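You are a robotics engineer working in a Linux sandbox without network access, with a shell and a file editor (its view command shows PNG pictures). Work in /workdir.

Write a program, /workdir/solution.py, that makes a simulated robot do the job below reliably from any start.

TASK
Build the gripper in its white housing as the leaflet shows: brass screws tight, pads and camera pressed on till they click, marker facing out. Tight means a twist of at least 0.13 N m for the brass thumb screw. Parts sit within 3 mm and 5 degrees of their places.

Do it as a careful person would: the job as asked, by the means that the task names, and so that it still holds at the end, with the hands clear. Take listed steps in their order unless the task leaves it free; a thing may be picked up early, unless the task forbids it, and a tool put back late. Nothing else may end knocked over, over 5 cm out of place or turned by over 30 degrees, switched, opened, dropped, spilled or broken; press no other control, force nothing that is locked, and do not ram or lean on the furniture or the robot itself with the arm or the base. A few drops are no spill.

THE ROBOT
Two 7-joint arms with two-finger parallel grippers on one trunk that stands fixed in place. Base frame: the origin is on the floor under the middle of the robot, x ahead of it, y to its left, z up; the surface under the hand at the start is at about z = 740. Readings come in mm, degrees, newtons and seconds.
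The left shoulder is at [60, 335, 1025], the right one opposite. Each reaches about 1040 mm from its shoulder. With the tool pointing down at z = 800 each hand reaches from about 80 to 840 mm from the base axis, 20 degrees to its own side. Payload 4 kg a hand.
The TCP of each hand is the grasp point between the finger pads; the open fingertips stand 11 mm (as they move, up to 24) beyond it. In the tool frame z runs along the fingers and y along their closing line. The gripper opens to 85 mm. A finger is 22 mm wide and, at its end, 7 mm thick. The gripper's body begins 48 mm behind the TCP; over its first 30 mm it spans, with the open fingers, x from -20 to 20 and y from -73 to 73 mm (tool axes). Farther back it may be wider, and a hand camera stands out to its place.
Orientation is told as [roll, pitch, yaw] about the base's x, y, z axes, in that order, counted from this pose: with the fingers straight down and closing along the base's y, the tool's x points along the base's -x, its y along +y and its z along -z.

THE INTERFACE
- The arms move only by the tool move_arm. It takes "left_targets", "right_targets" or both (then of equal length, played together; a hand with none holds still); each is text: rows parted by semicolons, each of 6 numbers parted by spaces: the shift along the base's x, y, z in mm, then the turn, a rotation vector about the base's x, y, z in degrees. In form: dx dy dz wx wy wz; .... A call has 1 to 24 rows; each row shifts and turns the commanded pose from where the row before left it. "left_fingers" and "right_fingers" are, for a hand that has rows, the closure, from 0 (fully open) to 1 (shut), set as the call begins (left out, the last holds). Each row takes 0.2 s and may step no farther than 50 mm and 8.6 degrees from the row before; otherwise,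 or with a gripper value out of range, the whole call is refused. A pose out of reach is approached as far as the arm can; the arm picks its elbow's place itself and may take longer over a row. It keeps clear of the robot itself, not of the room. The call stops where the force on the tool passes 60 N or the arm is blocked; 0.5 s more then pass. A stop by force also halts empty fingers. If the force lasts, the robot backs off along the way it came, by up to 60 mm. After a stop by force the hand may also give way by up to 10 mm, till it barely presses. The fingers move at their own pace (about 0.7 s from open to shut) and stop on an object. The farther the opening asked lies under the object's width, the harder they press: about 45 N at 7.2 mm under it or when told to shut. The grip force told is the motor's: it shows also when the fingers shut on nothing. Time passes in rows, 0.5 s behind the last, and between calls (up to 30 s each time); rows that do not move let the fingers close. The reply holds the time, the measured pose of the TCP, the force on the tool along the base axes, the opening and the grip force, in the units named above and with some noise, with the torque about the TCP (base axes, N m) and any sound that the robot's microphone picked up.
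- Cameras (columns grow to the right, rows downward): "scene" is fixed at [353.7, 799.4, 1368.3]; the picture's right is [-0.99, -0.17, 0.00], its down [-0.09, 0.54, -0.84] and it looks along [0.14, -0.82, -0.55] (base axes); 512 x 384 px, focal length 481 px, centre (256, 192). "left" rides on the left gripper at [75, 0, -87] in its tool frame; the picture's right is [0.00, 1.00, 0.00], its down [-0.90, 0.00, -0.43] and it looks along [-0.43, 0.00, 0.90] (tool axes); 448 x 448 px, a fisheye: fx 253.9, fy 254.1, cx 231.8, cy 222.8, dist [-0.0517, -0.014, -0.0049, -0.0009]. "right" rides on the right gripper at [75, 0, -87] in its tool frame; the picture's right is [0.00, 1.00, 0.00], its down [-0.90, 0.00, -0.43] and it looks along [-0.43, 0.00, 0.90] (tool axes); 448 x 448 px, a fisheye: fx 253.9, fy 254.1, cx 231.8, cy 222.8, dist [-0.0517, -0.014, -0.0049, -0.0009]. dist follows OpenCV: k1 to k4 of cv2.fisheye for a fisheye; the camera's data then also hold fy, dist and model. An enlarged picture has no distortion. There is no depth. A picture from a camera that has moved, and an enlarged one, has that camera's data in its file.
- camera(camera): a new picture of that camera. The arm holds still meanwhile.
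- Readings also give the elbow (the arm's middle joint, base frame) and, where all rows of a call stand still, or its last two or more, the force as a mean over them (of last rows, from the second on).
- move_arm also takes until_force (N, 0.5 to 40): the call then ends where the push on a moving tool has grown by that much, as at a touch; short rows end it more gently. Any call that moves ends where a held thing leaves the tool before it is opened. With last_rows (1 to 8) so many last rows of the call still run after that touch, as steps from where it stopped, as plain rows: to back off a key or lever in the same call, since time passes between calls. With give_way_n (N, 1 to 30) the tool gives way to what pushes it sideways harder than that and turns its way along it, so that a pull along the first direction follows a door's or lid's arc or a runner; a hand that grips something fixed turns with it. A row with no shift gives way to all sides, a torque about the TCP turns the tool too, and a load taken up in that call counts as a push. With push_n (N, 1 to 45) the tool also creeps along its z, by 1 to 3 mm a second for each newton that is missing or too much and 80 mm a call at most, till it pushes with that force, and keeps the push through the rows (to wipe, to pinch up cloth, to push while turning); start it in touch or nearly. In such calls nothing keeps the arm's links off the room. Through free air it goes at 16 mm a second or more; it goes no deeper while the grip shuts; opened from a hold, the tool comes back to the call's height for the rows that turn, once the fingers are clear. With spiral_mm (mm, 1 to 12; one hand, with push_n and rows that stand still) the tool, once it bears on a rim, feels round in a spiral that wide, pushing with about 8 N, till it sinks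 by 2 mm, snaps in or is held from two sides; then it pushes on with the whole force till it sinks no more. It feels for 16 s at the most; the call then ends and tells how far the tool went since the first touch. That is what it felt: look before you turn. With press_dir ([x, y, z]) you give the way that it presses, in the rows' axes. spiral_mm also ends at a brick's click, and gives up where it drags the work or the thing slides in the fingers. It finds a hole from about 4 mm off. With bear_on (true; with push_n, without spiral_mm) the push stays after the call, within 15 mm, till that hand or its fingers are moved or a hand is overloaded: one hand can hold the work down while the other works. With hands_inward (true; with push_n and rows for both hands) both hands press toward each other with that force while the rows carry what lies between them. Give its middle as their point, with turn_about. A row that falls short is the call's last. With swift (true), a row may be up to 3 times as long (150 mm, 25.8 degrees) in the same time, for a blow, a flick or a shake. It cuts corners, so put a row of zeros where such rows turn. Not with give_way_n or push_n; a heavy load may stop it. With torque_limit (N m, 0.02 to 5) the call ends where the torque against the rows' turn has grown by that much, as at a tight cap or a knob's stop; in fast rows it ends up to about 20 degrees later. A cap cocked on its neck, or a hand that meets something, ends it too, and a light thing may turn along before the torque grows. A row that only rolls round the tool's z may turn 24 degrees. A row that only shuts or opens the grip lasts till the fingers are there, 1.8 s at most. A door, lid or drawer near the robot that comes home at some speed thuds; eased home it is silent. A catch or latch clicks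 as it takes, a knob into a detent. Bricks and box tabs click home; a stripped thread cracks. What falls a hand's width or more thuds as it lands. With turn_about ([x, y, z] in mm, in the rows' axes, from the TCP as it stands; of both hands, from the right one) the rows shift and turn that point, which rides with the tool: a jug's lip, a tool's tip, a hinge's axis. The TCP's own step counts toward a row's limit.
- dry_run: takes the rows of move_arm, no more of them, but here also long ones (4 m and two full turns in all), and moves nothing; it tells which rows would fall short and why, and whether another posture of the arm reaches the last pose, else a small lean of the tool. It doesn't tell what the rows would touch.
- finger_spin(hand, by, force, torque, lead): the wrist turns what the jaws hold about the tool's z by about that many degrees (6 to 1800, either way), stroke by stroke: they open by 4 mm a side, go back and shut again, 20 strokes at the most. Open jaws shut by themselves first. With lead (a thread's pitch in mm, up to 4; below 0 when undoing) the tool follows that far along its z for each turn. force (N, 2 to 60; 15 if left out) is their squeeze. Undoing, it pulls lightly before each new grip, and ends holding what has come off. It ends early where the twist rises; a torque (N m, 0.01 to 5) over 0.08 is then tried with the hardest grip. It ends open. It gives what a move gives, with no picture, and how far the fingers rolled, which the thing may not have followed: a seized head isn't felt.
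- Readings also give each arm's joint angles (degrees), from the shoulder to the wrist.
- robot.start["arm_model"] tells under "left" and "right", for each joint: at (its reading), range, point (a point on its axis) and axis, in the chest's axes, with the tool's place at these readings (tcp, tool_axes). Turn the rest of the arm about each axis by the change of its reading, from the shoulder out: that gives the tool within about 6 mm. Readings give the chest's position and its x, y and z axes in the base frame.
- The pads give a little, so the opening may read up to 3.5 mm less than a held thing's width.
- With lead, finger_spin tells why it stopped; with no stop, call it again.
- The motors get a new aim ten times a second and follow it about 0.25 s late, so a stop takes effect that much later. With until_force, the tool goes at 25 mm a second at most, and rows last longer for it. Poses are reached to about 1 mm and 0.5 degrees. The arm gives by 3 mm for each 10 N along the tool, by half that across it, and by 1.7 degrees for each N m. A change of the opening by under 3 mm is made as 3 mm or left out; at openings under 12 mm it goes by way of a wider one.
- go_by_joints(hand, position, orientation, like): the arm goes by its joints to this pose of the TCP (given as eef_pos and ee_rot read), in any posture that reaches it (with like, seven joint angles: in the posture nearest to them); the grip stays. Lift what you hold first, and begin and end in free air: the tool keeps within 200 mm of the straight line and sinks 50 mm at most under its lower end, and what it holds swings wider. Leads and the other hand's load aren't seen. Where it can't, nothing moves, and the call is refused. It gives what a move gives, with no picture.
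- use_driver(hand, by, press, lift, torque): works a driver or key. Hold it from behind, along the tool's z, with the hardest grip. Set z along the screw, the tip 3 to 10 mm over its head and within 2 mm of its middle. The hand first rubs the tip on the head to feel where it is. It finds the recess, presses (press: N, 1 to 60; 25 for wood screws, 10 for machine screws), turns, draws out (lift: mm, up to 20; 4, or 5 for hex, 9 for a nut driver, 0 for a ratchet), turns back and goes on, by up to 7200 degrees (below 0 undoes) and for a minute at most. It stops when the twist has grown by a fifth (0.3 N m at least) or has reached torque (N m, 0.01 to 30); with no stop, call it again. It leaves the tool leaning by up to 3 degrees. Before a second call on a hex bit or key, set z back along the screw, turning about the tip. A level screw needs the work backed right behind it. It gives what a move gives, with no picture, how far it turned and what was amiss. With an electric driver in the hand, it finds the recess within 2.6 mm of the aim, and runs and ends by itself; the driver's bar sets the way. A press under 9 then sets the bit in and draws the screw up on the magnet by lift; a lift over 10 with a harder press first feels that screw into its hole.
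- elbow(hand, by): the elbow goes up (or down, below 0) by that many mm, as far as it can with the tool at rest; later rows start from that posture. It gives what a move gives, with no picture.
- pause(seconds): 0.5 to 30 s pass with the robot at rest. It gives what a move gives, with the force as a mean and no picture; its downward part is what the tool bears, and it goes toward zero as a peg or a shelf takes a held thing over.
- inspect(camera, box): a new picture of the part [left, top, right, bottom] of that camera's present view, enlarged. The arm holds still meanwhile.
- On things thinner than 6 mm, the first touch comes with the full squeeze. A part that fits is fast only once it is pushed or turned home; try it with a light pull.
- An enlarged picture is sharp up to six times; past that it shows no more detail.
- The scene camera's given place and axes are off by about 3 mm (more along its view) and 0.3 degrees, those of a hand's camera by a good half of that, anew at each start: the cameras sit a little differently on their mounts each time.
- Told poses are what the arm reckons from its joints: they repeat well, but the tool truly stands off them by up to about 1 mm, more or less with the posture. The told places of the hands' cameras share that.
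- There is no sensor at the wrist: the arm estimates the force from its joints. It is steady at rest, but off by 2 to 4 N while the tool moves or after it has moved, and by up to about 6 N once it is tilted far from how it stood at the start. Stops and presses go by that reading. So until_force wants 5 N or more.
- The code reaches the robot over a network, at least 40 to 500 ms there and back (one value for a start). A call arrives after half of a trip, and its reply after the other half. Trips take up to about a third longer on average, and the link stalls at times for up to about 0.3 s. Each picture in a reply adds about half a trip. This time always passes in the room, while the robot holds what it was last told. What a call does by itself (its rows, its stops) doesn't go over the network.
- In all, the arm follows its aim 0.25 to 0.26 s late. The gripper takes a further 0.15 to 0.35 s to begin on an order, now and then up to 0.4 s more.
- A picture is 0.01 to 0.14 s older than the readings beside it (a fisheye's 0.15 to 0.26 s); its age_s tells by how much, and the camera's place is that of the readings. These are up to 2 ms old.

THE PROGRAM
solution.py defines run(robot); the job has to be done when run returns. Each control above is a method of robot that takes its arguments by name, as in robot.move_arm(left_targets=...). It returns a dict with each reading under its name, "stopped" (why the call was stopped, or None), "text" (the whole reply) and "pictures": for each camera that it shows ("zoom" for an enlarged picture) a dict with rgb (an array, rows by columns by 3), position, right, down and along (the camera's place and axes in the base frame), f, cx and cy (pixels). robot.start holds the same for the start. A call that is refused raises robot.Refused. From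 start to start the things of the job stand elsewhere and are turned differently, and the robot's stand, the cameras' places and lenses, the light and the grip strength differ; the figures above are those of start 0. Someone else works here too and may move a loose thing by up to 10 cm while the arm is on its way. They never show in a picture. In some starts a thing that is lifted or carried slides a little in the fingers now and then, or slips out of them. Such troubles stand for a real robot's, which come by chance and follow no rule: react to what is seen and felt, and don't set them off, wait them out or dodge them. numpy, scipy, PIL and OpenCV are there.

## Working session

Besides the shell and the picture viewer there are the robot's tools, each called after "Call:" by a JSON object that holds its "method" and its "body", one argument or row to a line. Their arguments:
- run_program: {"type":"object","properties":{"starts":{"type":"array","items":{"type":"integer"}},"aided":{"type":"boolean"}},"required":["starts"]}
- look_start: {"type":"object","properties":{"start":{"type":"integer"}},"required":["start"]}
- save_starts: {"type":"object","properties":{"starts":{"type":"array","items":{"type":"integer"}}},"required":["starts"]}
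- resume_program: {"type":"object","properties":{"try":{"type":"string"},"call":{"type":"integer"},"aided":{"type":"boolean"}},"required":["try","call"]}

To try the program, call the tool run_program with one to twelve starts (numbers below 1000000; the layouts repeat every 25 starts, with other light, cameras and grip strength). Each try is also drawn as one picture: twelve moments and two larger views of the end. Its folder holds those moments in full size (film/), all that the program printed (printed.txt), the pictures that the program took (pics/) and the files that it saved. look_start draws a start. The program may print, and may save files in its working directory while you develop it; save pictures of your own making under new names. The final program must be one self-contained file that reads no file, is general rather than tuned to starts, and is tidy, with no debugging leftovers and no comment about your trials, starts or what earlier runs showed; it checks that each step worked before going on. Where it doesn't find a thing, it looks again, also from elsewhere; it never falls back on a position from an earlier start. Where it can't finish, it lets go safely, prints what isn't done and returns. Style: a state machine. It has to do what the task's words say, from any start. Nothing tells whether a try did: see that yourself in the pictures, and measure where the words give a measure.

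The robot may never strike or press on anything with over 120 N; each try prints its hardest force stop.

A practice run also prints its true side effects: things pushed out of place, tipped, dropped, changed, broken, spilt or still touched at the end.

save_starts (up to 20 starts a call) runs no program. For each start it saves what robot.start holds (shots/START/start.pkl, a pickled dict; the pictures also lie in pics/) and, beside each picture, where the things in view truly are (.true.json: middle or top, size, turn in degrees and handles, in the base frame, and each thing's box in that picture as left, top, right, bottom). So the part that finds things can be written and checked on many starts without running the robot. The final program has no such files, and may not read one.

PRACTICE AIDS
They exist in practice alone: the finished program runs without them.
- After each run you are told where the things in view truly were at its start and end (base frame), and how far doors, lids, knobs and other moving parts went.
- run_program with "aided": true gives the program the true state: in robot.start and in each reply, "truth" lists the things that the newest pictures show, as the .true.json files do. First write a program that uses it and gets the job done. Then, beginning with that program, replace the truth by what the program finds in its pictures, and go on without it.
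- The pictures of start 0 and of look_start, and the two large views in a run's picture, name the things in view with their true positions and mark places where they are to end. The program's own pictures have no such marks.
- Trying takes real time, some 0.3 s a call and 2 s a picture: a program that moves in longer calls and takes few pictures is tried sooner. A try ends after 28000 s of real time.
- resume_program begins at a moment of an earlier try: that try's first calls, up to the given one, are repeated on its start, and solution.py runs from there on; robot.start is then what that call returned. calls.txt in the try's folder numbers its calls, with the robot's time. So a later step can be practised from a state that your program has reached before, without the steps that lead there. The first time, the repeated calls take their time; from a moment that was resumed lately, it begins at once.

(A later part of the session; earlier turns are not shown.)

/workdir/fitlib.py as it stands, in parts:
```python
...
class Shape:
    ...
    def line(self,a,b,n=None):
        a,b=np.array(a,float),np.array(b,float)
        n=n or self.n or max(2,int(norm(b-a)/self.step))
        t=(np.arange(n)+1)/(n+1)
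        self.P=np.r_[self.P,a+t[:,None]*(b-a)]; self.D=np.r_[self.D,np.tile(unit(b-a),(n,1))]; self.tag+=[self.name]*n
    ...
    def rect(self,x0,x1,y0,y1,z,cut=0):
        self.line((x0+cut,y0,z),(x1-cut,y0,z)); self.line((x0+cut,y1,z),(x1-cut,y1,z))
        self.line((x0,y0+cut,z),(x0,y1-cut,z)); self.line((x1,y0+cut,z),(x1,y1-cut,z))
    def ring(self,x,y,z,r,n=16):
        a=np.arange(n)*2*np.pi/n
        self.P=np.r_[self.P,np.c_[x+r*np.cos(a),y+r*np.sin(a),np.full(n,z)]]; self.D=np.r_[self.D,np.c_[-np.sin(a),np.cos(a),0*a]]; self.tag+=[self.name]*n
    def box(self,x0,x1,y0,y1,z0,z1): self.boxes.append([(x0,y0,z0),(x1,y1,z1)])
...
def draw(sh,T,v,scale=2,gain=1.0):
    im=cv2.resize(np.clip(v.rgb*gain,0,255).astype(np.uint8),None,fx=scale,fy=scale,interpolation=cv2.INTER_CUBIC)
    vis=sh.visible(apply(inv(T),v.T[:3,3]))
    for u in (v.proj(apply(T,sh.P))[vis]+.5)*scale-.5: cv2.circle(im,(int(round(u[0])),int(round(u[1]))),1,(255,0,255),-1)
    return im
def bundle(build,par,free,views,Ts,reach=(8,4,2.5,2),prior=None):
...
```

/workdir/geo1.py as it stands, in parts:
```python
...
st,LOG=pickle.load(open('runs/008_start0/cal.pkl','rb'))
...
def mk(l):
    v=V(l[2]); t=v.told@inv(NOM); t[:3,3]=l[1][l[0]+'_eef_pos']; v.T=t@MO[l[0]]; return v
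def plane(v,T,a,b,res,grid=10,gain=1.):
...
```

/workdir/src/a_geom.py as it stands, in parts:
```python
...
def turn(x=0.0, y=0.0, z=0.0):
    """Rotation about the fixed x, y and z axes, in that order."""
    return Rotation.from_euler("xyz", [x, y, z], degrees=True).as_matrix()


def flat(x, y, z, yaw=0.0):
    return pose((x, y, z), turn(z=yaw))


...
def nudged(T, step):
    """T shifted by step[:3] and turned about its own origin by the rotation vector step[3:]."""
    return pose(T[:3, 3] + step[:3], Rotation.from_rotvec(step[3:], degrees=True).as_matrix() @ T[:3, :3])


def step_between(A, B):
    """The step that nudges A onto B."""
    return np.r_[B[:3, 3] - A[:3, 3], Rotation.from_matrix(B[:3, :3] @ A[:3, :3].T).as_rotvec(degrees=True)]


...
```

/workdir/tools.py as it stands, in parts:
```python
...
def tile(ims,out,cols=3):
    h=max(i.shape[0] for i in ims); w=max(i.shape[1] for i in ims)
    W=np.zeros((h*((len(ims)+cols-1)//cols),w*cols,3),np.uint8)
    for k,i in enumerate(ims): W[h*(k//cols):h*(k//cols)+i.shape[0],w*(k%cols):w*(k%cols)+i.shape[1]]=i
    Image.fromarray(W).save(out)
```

View /workdir/my/m.png

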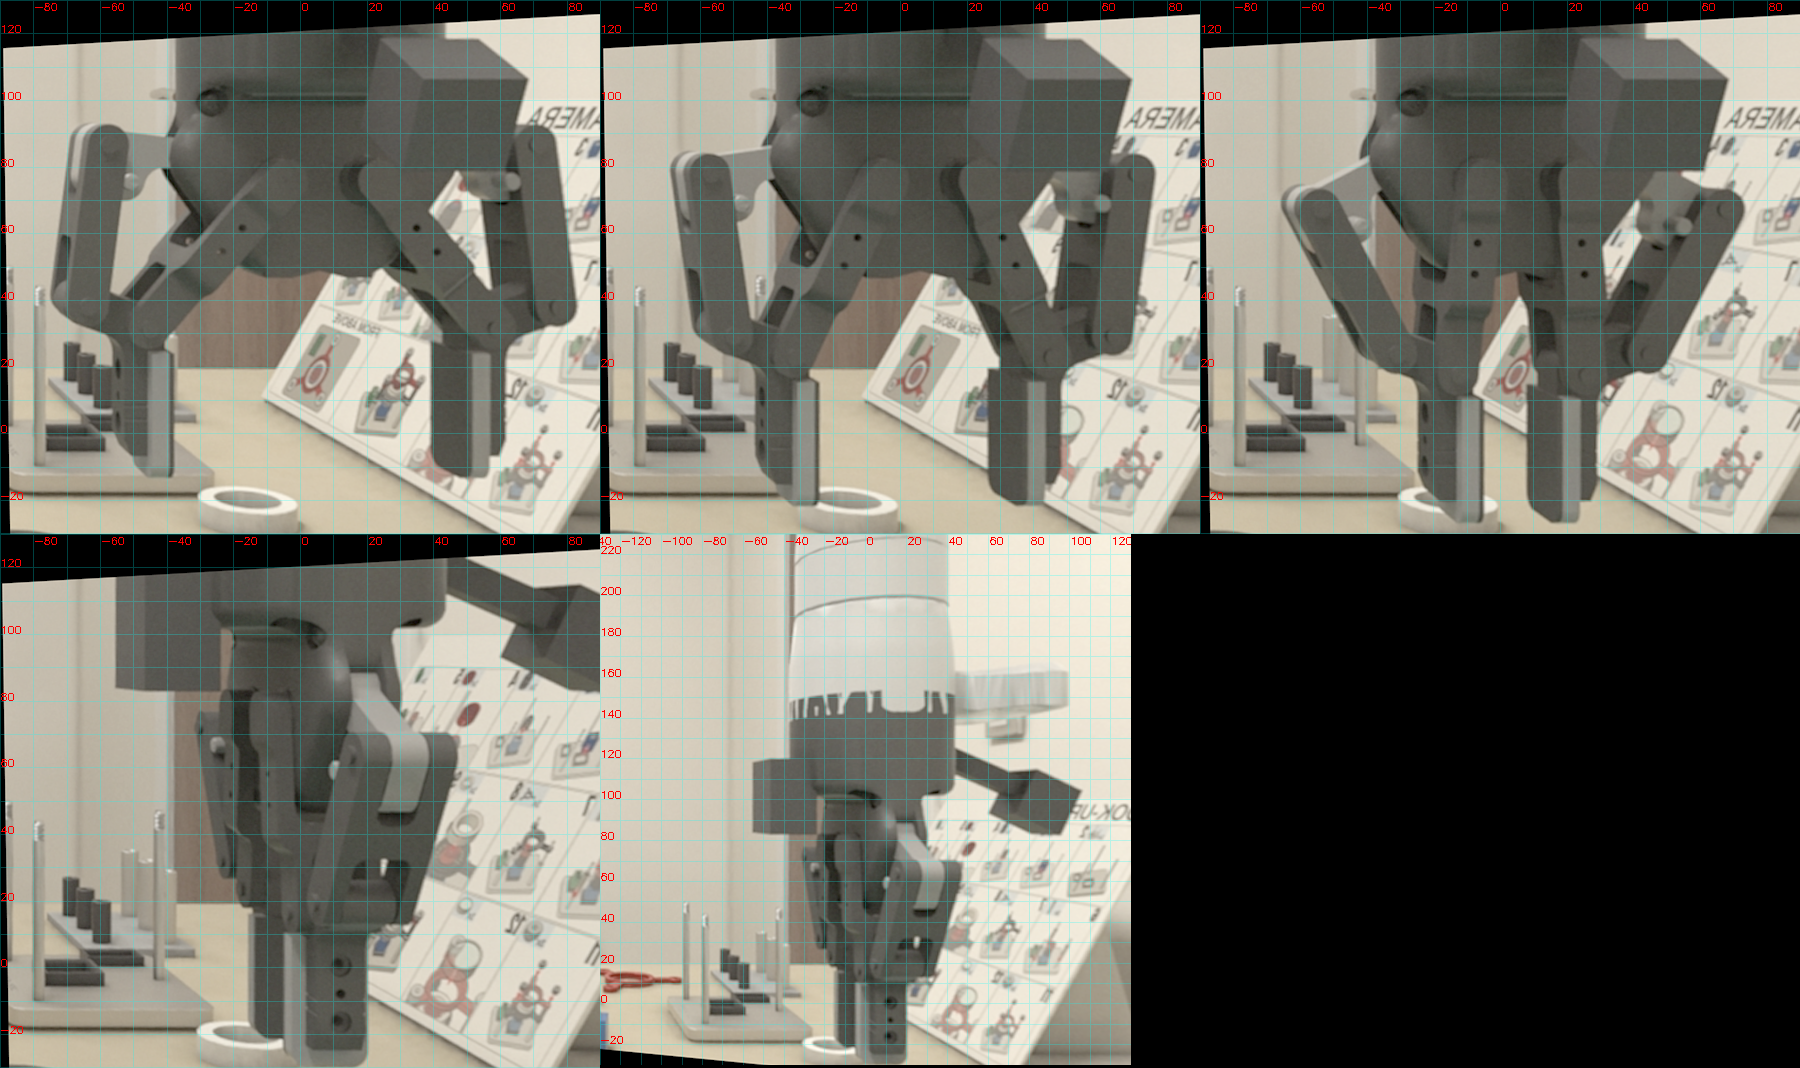

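```bash
cd /workdir; cat > geo2.py <<'EOF'
from geo1 import *
import sys
np.set_printoptions(precision=2,suppress=True,linewidth=150)
def posts(s,x0,x1,y0,y1,z0,z1):
    for x in (x0,x1):
        for y in (y0,y1): s.line((x,y,z0),(x,y,z1))
def motor(p):
    s=Shape(); s.n=12; a=p['a']; s.rect(-a,a,-a,a,p['h'],1); posts(s,-a,a,-a,a,4,28); s.box(-a,a,-a,a,2,p['h']); s.box(-3.5,3.5,-3.5,3.5,33,48)
    s.rect(-a,a,-a,a,p['b'],1)
    for x in (-1,1):
        for y in (-1,1): s.ring(x*p['d'],y*p['d'],p['h'],p['dr'],10)
    s.ring(0,0,p['t'],p['tr']); return s
def pinion(p):
    s=Shape(); s.n=4; s.ring(0,0,p['h'],p['r'],24); s.ring(0,0,p['h'],p['b'],24); s.box(-6.5,6.5,-6.5,6.5,0,20.5)
    for k in range(12):
        R=turn(z=30*k)
        for e in (-1,1): s.line(R@(10,e*p['w0'],p['tz']),R@(13.5,e*p['w1'],p['tz']))
    return s
def jaw(p):
    s=Shape(); s.n=12; x0,x1,y0,y1,h=p['x0'],p['x1'],p['y0'],p['y1'],p['h']
    s.line((x0,y1,h),(x1,y1,h)); s.line((x0,y0,h),(x0,y1,h)); s.line((x1,8,h),(x1,y1,h)); s.line((x0,y0,h),(-4,y0,h))
    s.box(x0,x1,y0,y1,0,h); s.box(-4,4,-8,y0,0,h); a,b=p['a'],p['b']; s.box(-a,a,-b,b,0,64); posts(s,-a,a,-b,b,12,62)
    s.n=5; s.rect(-p['ta'],p['ta'],-p['tb'],p['tb'],p['t']); s.n=3
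    for k in range(8):
        for e in (-1,1): s.line((p['t0']+k*2*np.pi+e*p['w0'],15,p['tz']),(p['t0']+k*2*np.pi+e*p['w1'],10.5,p['tz']))
    return s
def screw(p):
    s=Shape(); s.ring(0,0,p['h'],p['r'],32); return s
def pad(p):
    s=Shape(); s.n=12; a,b=p['a'],p['b']; s.rect(-p['ta'],p['ta'],-p['tb'],p['tb'],p['h'],1); posts(s,-a,a,-b,b,1,19); s.rect(-a,a,-b,b,p['z0'],1); s.box(-a,a,-b,b,0,20); s.box(-7,7,-11,11,0,21.8); return s
def camera(p):
    s=Shape(); s.n=12; a,b=p['a'],p['b']; s.rect(-a,a,-b,b,p['h'],1); posts(s,-a,a,-b,b,3,24); s.rect(-a,a,-b,b,p['z0'],1); s.box(-a,a,-b,b,p['z0'],p['h'])
    for k in (-1,1): s.ring(k*p['d'],0,p['lz'],p['r0']); s.ring(k*p['d'],0,p['lz'],p['r1'])
    return s
def marker(p):
    s=Shape(); s.n=12; a,b=p['a'],p['b']; s.rect(-a,a,-b,b,p['h']); posts(s,-a,a,-b,b,14,58); s.box(-a,a,-b,b,0,p['h']); m=p['m']; z=p['mz']; y=p['my']
    for k in (-1,1): s.line((k*m,y,z-m),(k*m,y,z+m)); s.line((-m,y,z+k*m),(m,y,z+k*m))
    return s
def cover(p):
    s=Shape(); s.n=14; s.rect(-p['L'],p['L'],-p['W'],p['W'],5,5); s.n=6
    for k in (-1,1): s.ring(k*p['hy'],0,5,p['hr'],10); s.ring(k*p['py'],k*p['px'],5,p['pr'],10); s.rect(k*p['s0'],k*p['s1'],-p['sw'],p['sw'],5)
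    s.ring(0,0,5,p['cr']); return s
def house(p):
    s=Shape(); s.n=16
    s.rect(-29,29,-82,82,0,5); s.rect(-25,25,-46,46,0)
    for y in (-1,1): s.ring(0,y*72,0,2.4)
    s.box(-29,29,-82,82,-50,-45)
    for k in (-1,1):
        s.box(-29,29,*sorted((k*46,k*82)),-50,0); s.box(*sorted((k*25,k*29)),-82,82,-50,0); s.box(-9,9,*sorted((k*16.5,k*21)),-11,-2)
    s.n=10; s.rect(-p['pk'],p['pk'],-p['pk'],p['pk'],p['fz'])
    s.line((p['sx'],-p['sy'],p['sz']),(p['sx'],p['sy'],p['sz']))
    for k in (-1,1): s.line((-41,k*p['sy'],p['sz']),(-31,k*p['sy'],p['sz'])); s.line((31,k*p['ty'],p['tz']),(54,k*p['ty'],p['tz']))
    s.line((p['tx'],-p['ty'],p['tz']),(p['tx'],p['ty'],p['tz']))
    return s
J=flat(375,55,740,6)@flat(27,-8.5,0)
C={'motor':(motor,dict(a=14,h=33,b=2,d=10.6,dr=1.65,t=49,tr=3),flat(714,12,740,-60),['h']),
'pinion':(pinion,dict(h=21,r=7.6,b=4.2,w0=.6,w1=.2,tz=10),flat(494,233,740,-41),['h']),
'jaw':(jaw,dict(x0=-58,x1=4,y0=15,y1=25,h=10,a=4,b=8,ta=3,tb=7,t=66,t0=-52,w0=.6,w1=.25,tz=10),J,['t']),
'screw':(screw,dict(h=26,r=8.7),flat(472,-20,740),['h']),
'pad':(pad,dict(a=7.5,b=11.5,ta=7.1,tb=11.1,h=22,z0=0),flat(424,-153,740,45),['h']),
'camera':(camera,dict(a=21,b=11,h=25.5,z0=1.5,d=11,lz=26,r0=4,r1=6),flat(526,306,740,-108),['lz']),
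'marker':(marker,dict(a=23,b=4,h=60,m=17,mz=37,my=-4),flat(510,63,744,-101),['h']),
'cover':(cover,dict(L=82,W=29,hy=72,hr=2.9,py=56,px=18,pr=2.3,s0=21.5,s1=46,sw=8.7,cr=8.5),flat(699,-199,752,-88),[]),
'housing':(house,dict(pk=14.3,fz=-10.5,sx=-43.3,sy=26.4,sz=-22,tx=56,ty=24.5,tz=-5),flat(614.6,-20.2,818),[])}
if __name__=='__main__':
  ims=[]
  for tag in sys.argv[1:]:
    b,par,T0,fix=C[tag]; views=[mk(l) for l in LOG if l[3]==tag or tag=='housing' and l[3] in ('tray','slot')]
    if tag=='pinion': views=views[1:]
    _,Ts,e=bundle(b,par,[],views,[T0]*len(views),reach=(14,8,4,3),prior=([T0]*len(views),np.array([1,1,.3,.05,.05,1])))
    d=np.median([step_between(T0,T) for T in Ts],0); T1=nudged(T0,d*[1,1,1,0,0,1])
    par,Ts,e=bundle(b,par,[k for k in par if k not in fix],views,Ts,reach=(4,3,2),prior=([T1]*len(views),np.array([.3,.3,.3,.1,.1,.2])))
    print(tag,{k:round(float(x),2) for k,x in par.items()},round(e,2),d); print(np.array([step_between(T1,T)[:3] for T in Ts]).tolist() if 0 else '',end='')
    k=[0,len(views)-2] if tag!='housing' else [3,4,5,6,8,2]
    ims+=[draw(b(par),Ts[i],views[i],scale=1,gain=1.3) for i in k]
  tile(ims,'my/m.png',4)
EOF
python3 geo2.py motor pinion jaw screw pad camera marker cover
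```

```text
motor {'a': 13.98, 'h': 33.0, 'b': 2.99, 'd': 10.61, 'dr': 1.6, 't': 50.22, 'tr': 3.05} 0.27 [ 1.03  0.41 -3.51  0.8  -1.37  0.14]
pinion {'h': 21.0, 'r': 7.55, 'b': 4.24, 'w0': 0.5, 'w1': 0.27, 'tz': 9.98} 0.06 [ 0.67 -0.8  -1.43 -0.03  0.02  0.01]
jaw {'x0': -57.88, 'x1': 3.91, 'y0': 14.68, 'y1': 24.53, 'h': 10.16, 'a': 3.86, 'b': 7.94, 'ta': 2.82, 'tb': 6.75, 't': 66.0, 't0': -51.74, 'w0': 0.69, 'w1': 0.4, 'tz': 10.41} 0.14 [ 0.28 -0.84 -1.46 -0.19 -0.04 -0.04]
screw {'h': 26.0, 'r': 8.67} 0.33 [-0.87 -0.8  -0.68 -0.04  0.    0.  ]
pad {'a': 7.22, 'b': 11.22, 'ta': 7.28, 'tb': 11.32, 'h': 22.0, 'z0': 0.61} 0.14 [-0.46 -1.39 -1.72 -1.28  0.05  0.38]
camera {'a': 21.03, 'b': 11.03, 'h': 24.95, 'z0': 0.0, 'd': 11.07, 'lz': 26.0, 'r0': 3.92, 'r1': 5.68} 0.19 [ 0.07 -0.39 -0.04 -0.14 -0.   -0.21]
marker {'a': 22.94, 'b': 3.97, 'h': 60.0, 'm': 17.56, 'mz': 37.15, 'my': -4.18} 0.14 [-0.52 -0.76 -0.65  0.01  0.16  0.13]
cover {'L': 81.93, 'W': 29.06, 'hy': 71.89, 'hr': 2.75, 'py': 55.93, 'px': 17.97, 'pr': 2.1, 's0': 21.61, 's1': 46.38, 'sw': 8.77, 'cr': 8.53} 0.13 [-1.12 -0.54 -0.4  -0.01  0.   -0.14]
```

View /workdir/my/m.png

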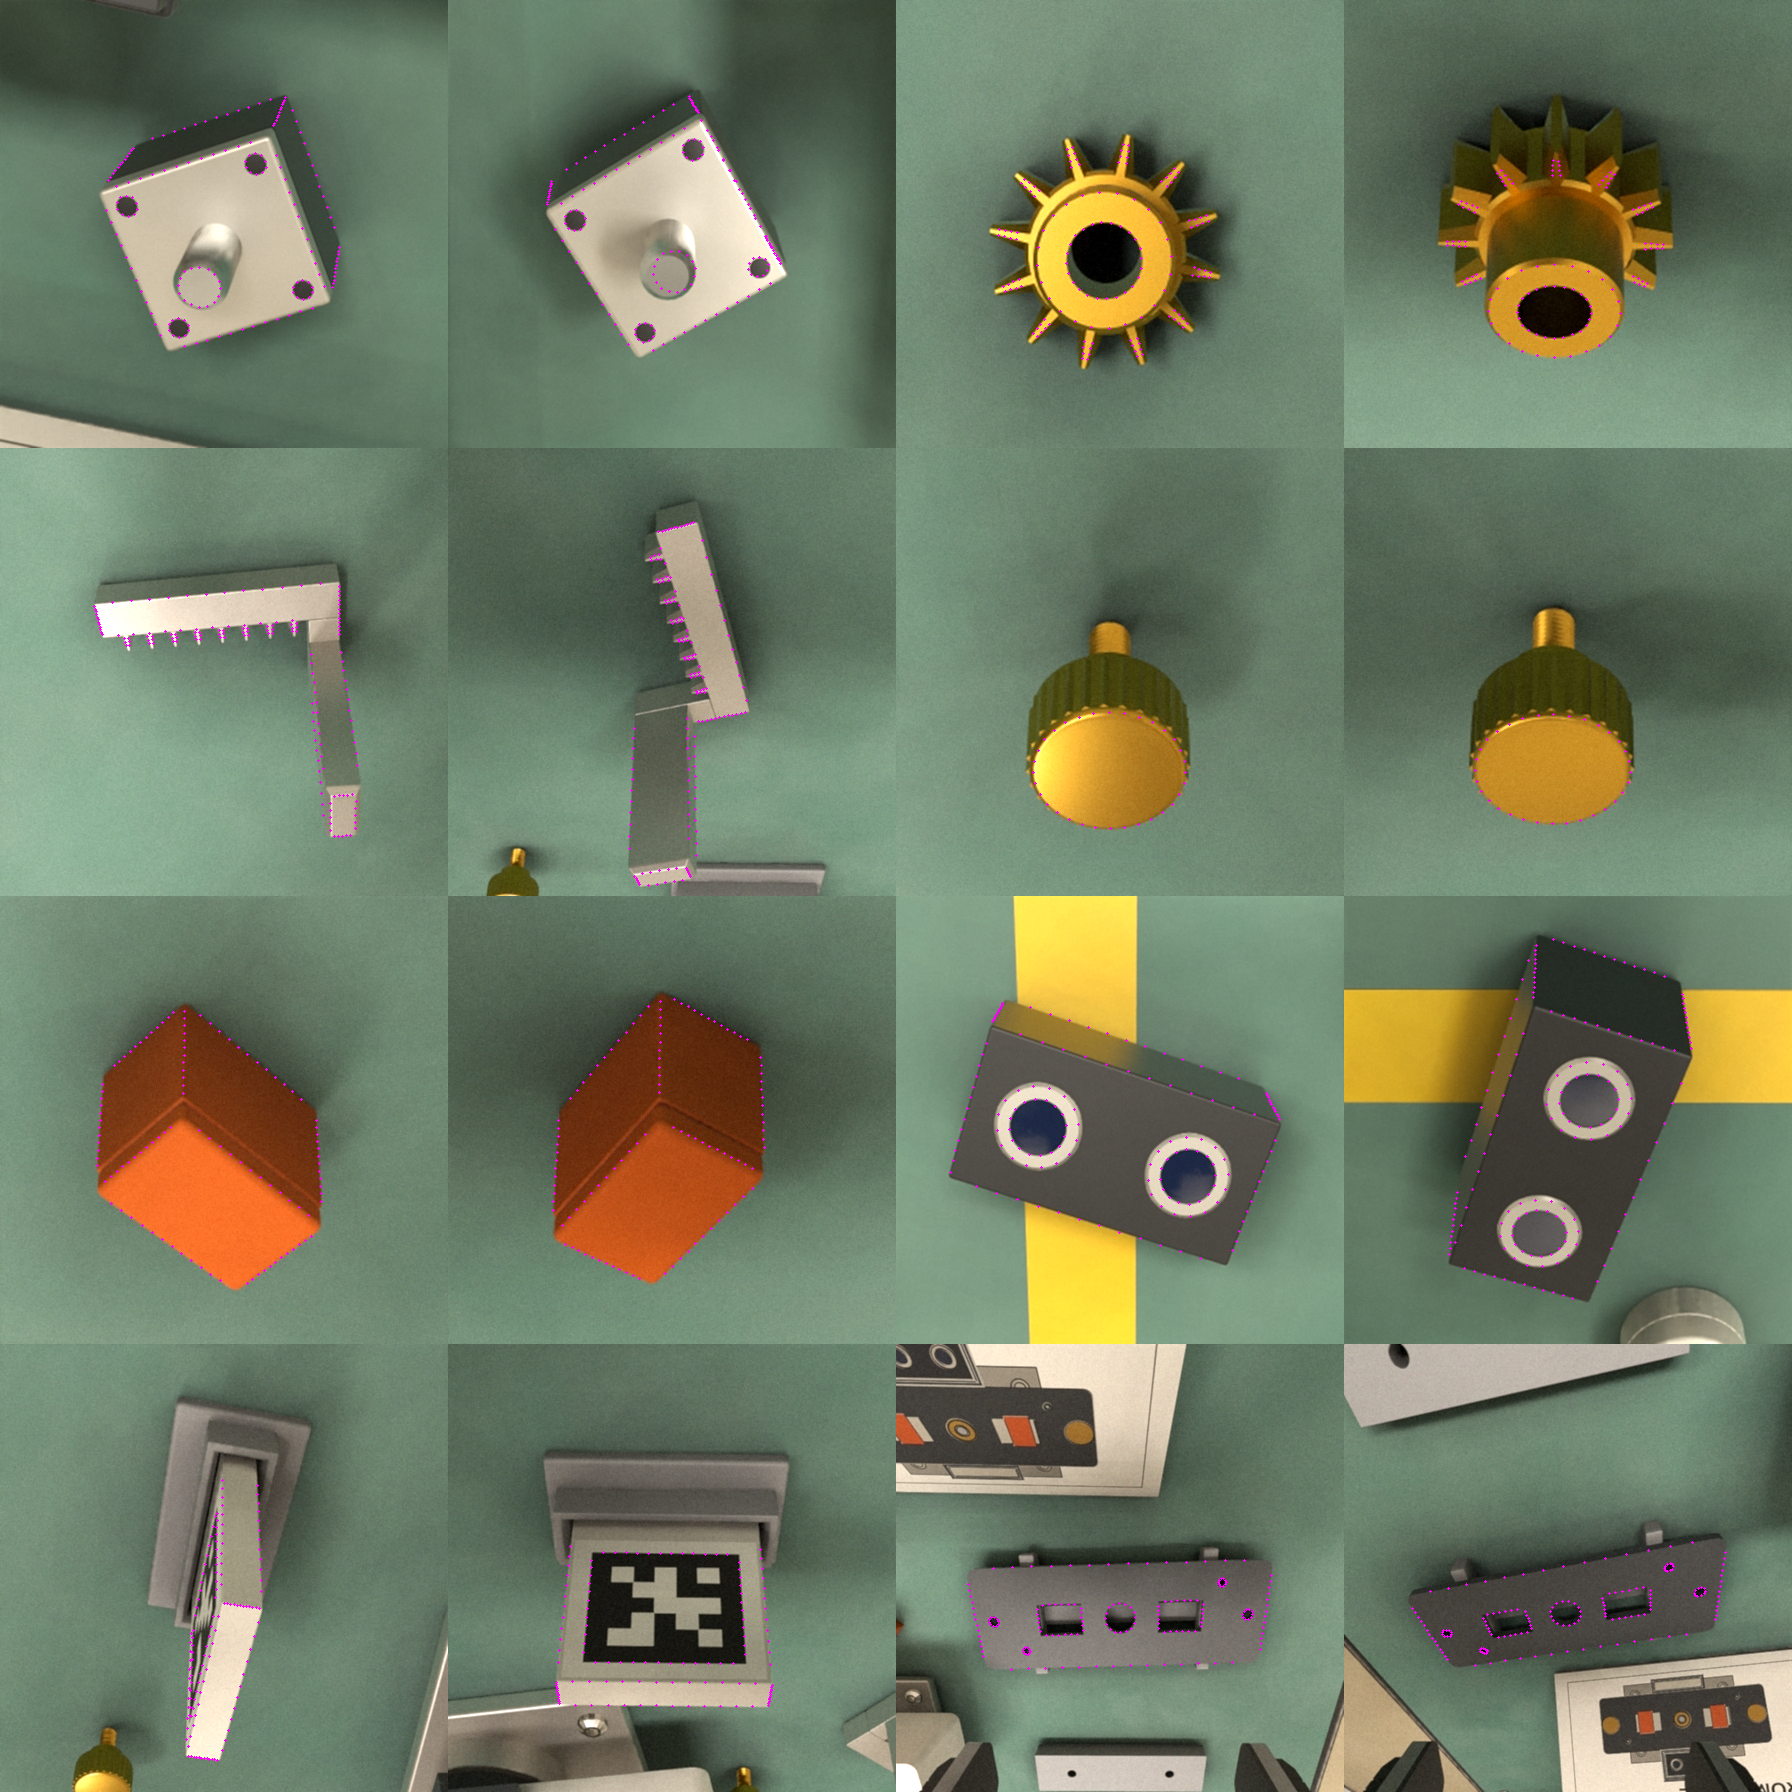

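```bash
cd /workdir; sed -i "s/dict(a=14,h=33,b=2,d=10.6,dr=1.65,t=49,tr=3),flat(714,12,740,-60)/dict(a=14,h=32,b=2,d=10.6,dr=1.6,t=49,tr=3),flat(714.3,11.7,739,-60)/" geo2.py; python3 geo2.py motor housing; cat > geo3.py <<'EOF'
from geo2 import *
b,par,T0,fix=C['housing']; views=[mk(l) for l in LOG if l[3] in ('housing','tray','slot')]
par,Ts,e=bundle(b,par,[k for k in par],views,[T0]*len(views),reach=(10,6,4,3,2),prior=([T0]*len(views),np.array([.3,.3,.3,.1,.1,.2])))
print({k:round(float(x),2) for k,x in par.items()})
ims=[plane(views[i],Ts[i]@flat(0,0,par['tz'],90),(-30,30),(-60,-25),.1,grid=5,gain=2) for i in (4,5,0)]
ims+=[plane(views[i],Ts[i]@flat(0,0,par['sz'],90),(-30,30),(20,50),.1,grid=5,gain=2) for i in (6,7,8)]
ims+=[plane(views[i],Ts[i]@flat(0,0,z,90),(-30,30),(-18,18),.1,grid=5,gain=1) for i,z in ((1,par['fz']),(1,-1),(2,-1))]
tile(ims,'my/m.png',3)
EOF
python3 geo3.py
```

```text
motor {'a': 13.98, 'h': 32.0, 'b': 1.99, 'd': 10.6, 'dr': 1.59, 't': 49.19, 'tr': 3.05} 0.28 [ 0.66  0.64 -1.4   0.73 -1.45  0.17]
housing {'pk': 14.59, 'fz': -10.48, 'sx': -43.5, 'sy': 26.47, 'sz': -23.13, 'tx': 56.27, 'ty': 24.29, 'tz': -5.39} 0.23 [-0.04 -0.15  0.15  0.    0.    0.03]
{'pk': 14.55, 'fz': -10.49, 'sx': -43.01, 'sy': 26.54, 'sz': -23.98, 'tx': 56.41, 'ty': 24.4, 'tz': -6.93}
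```

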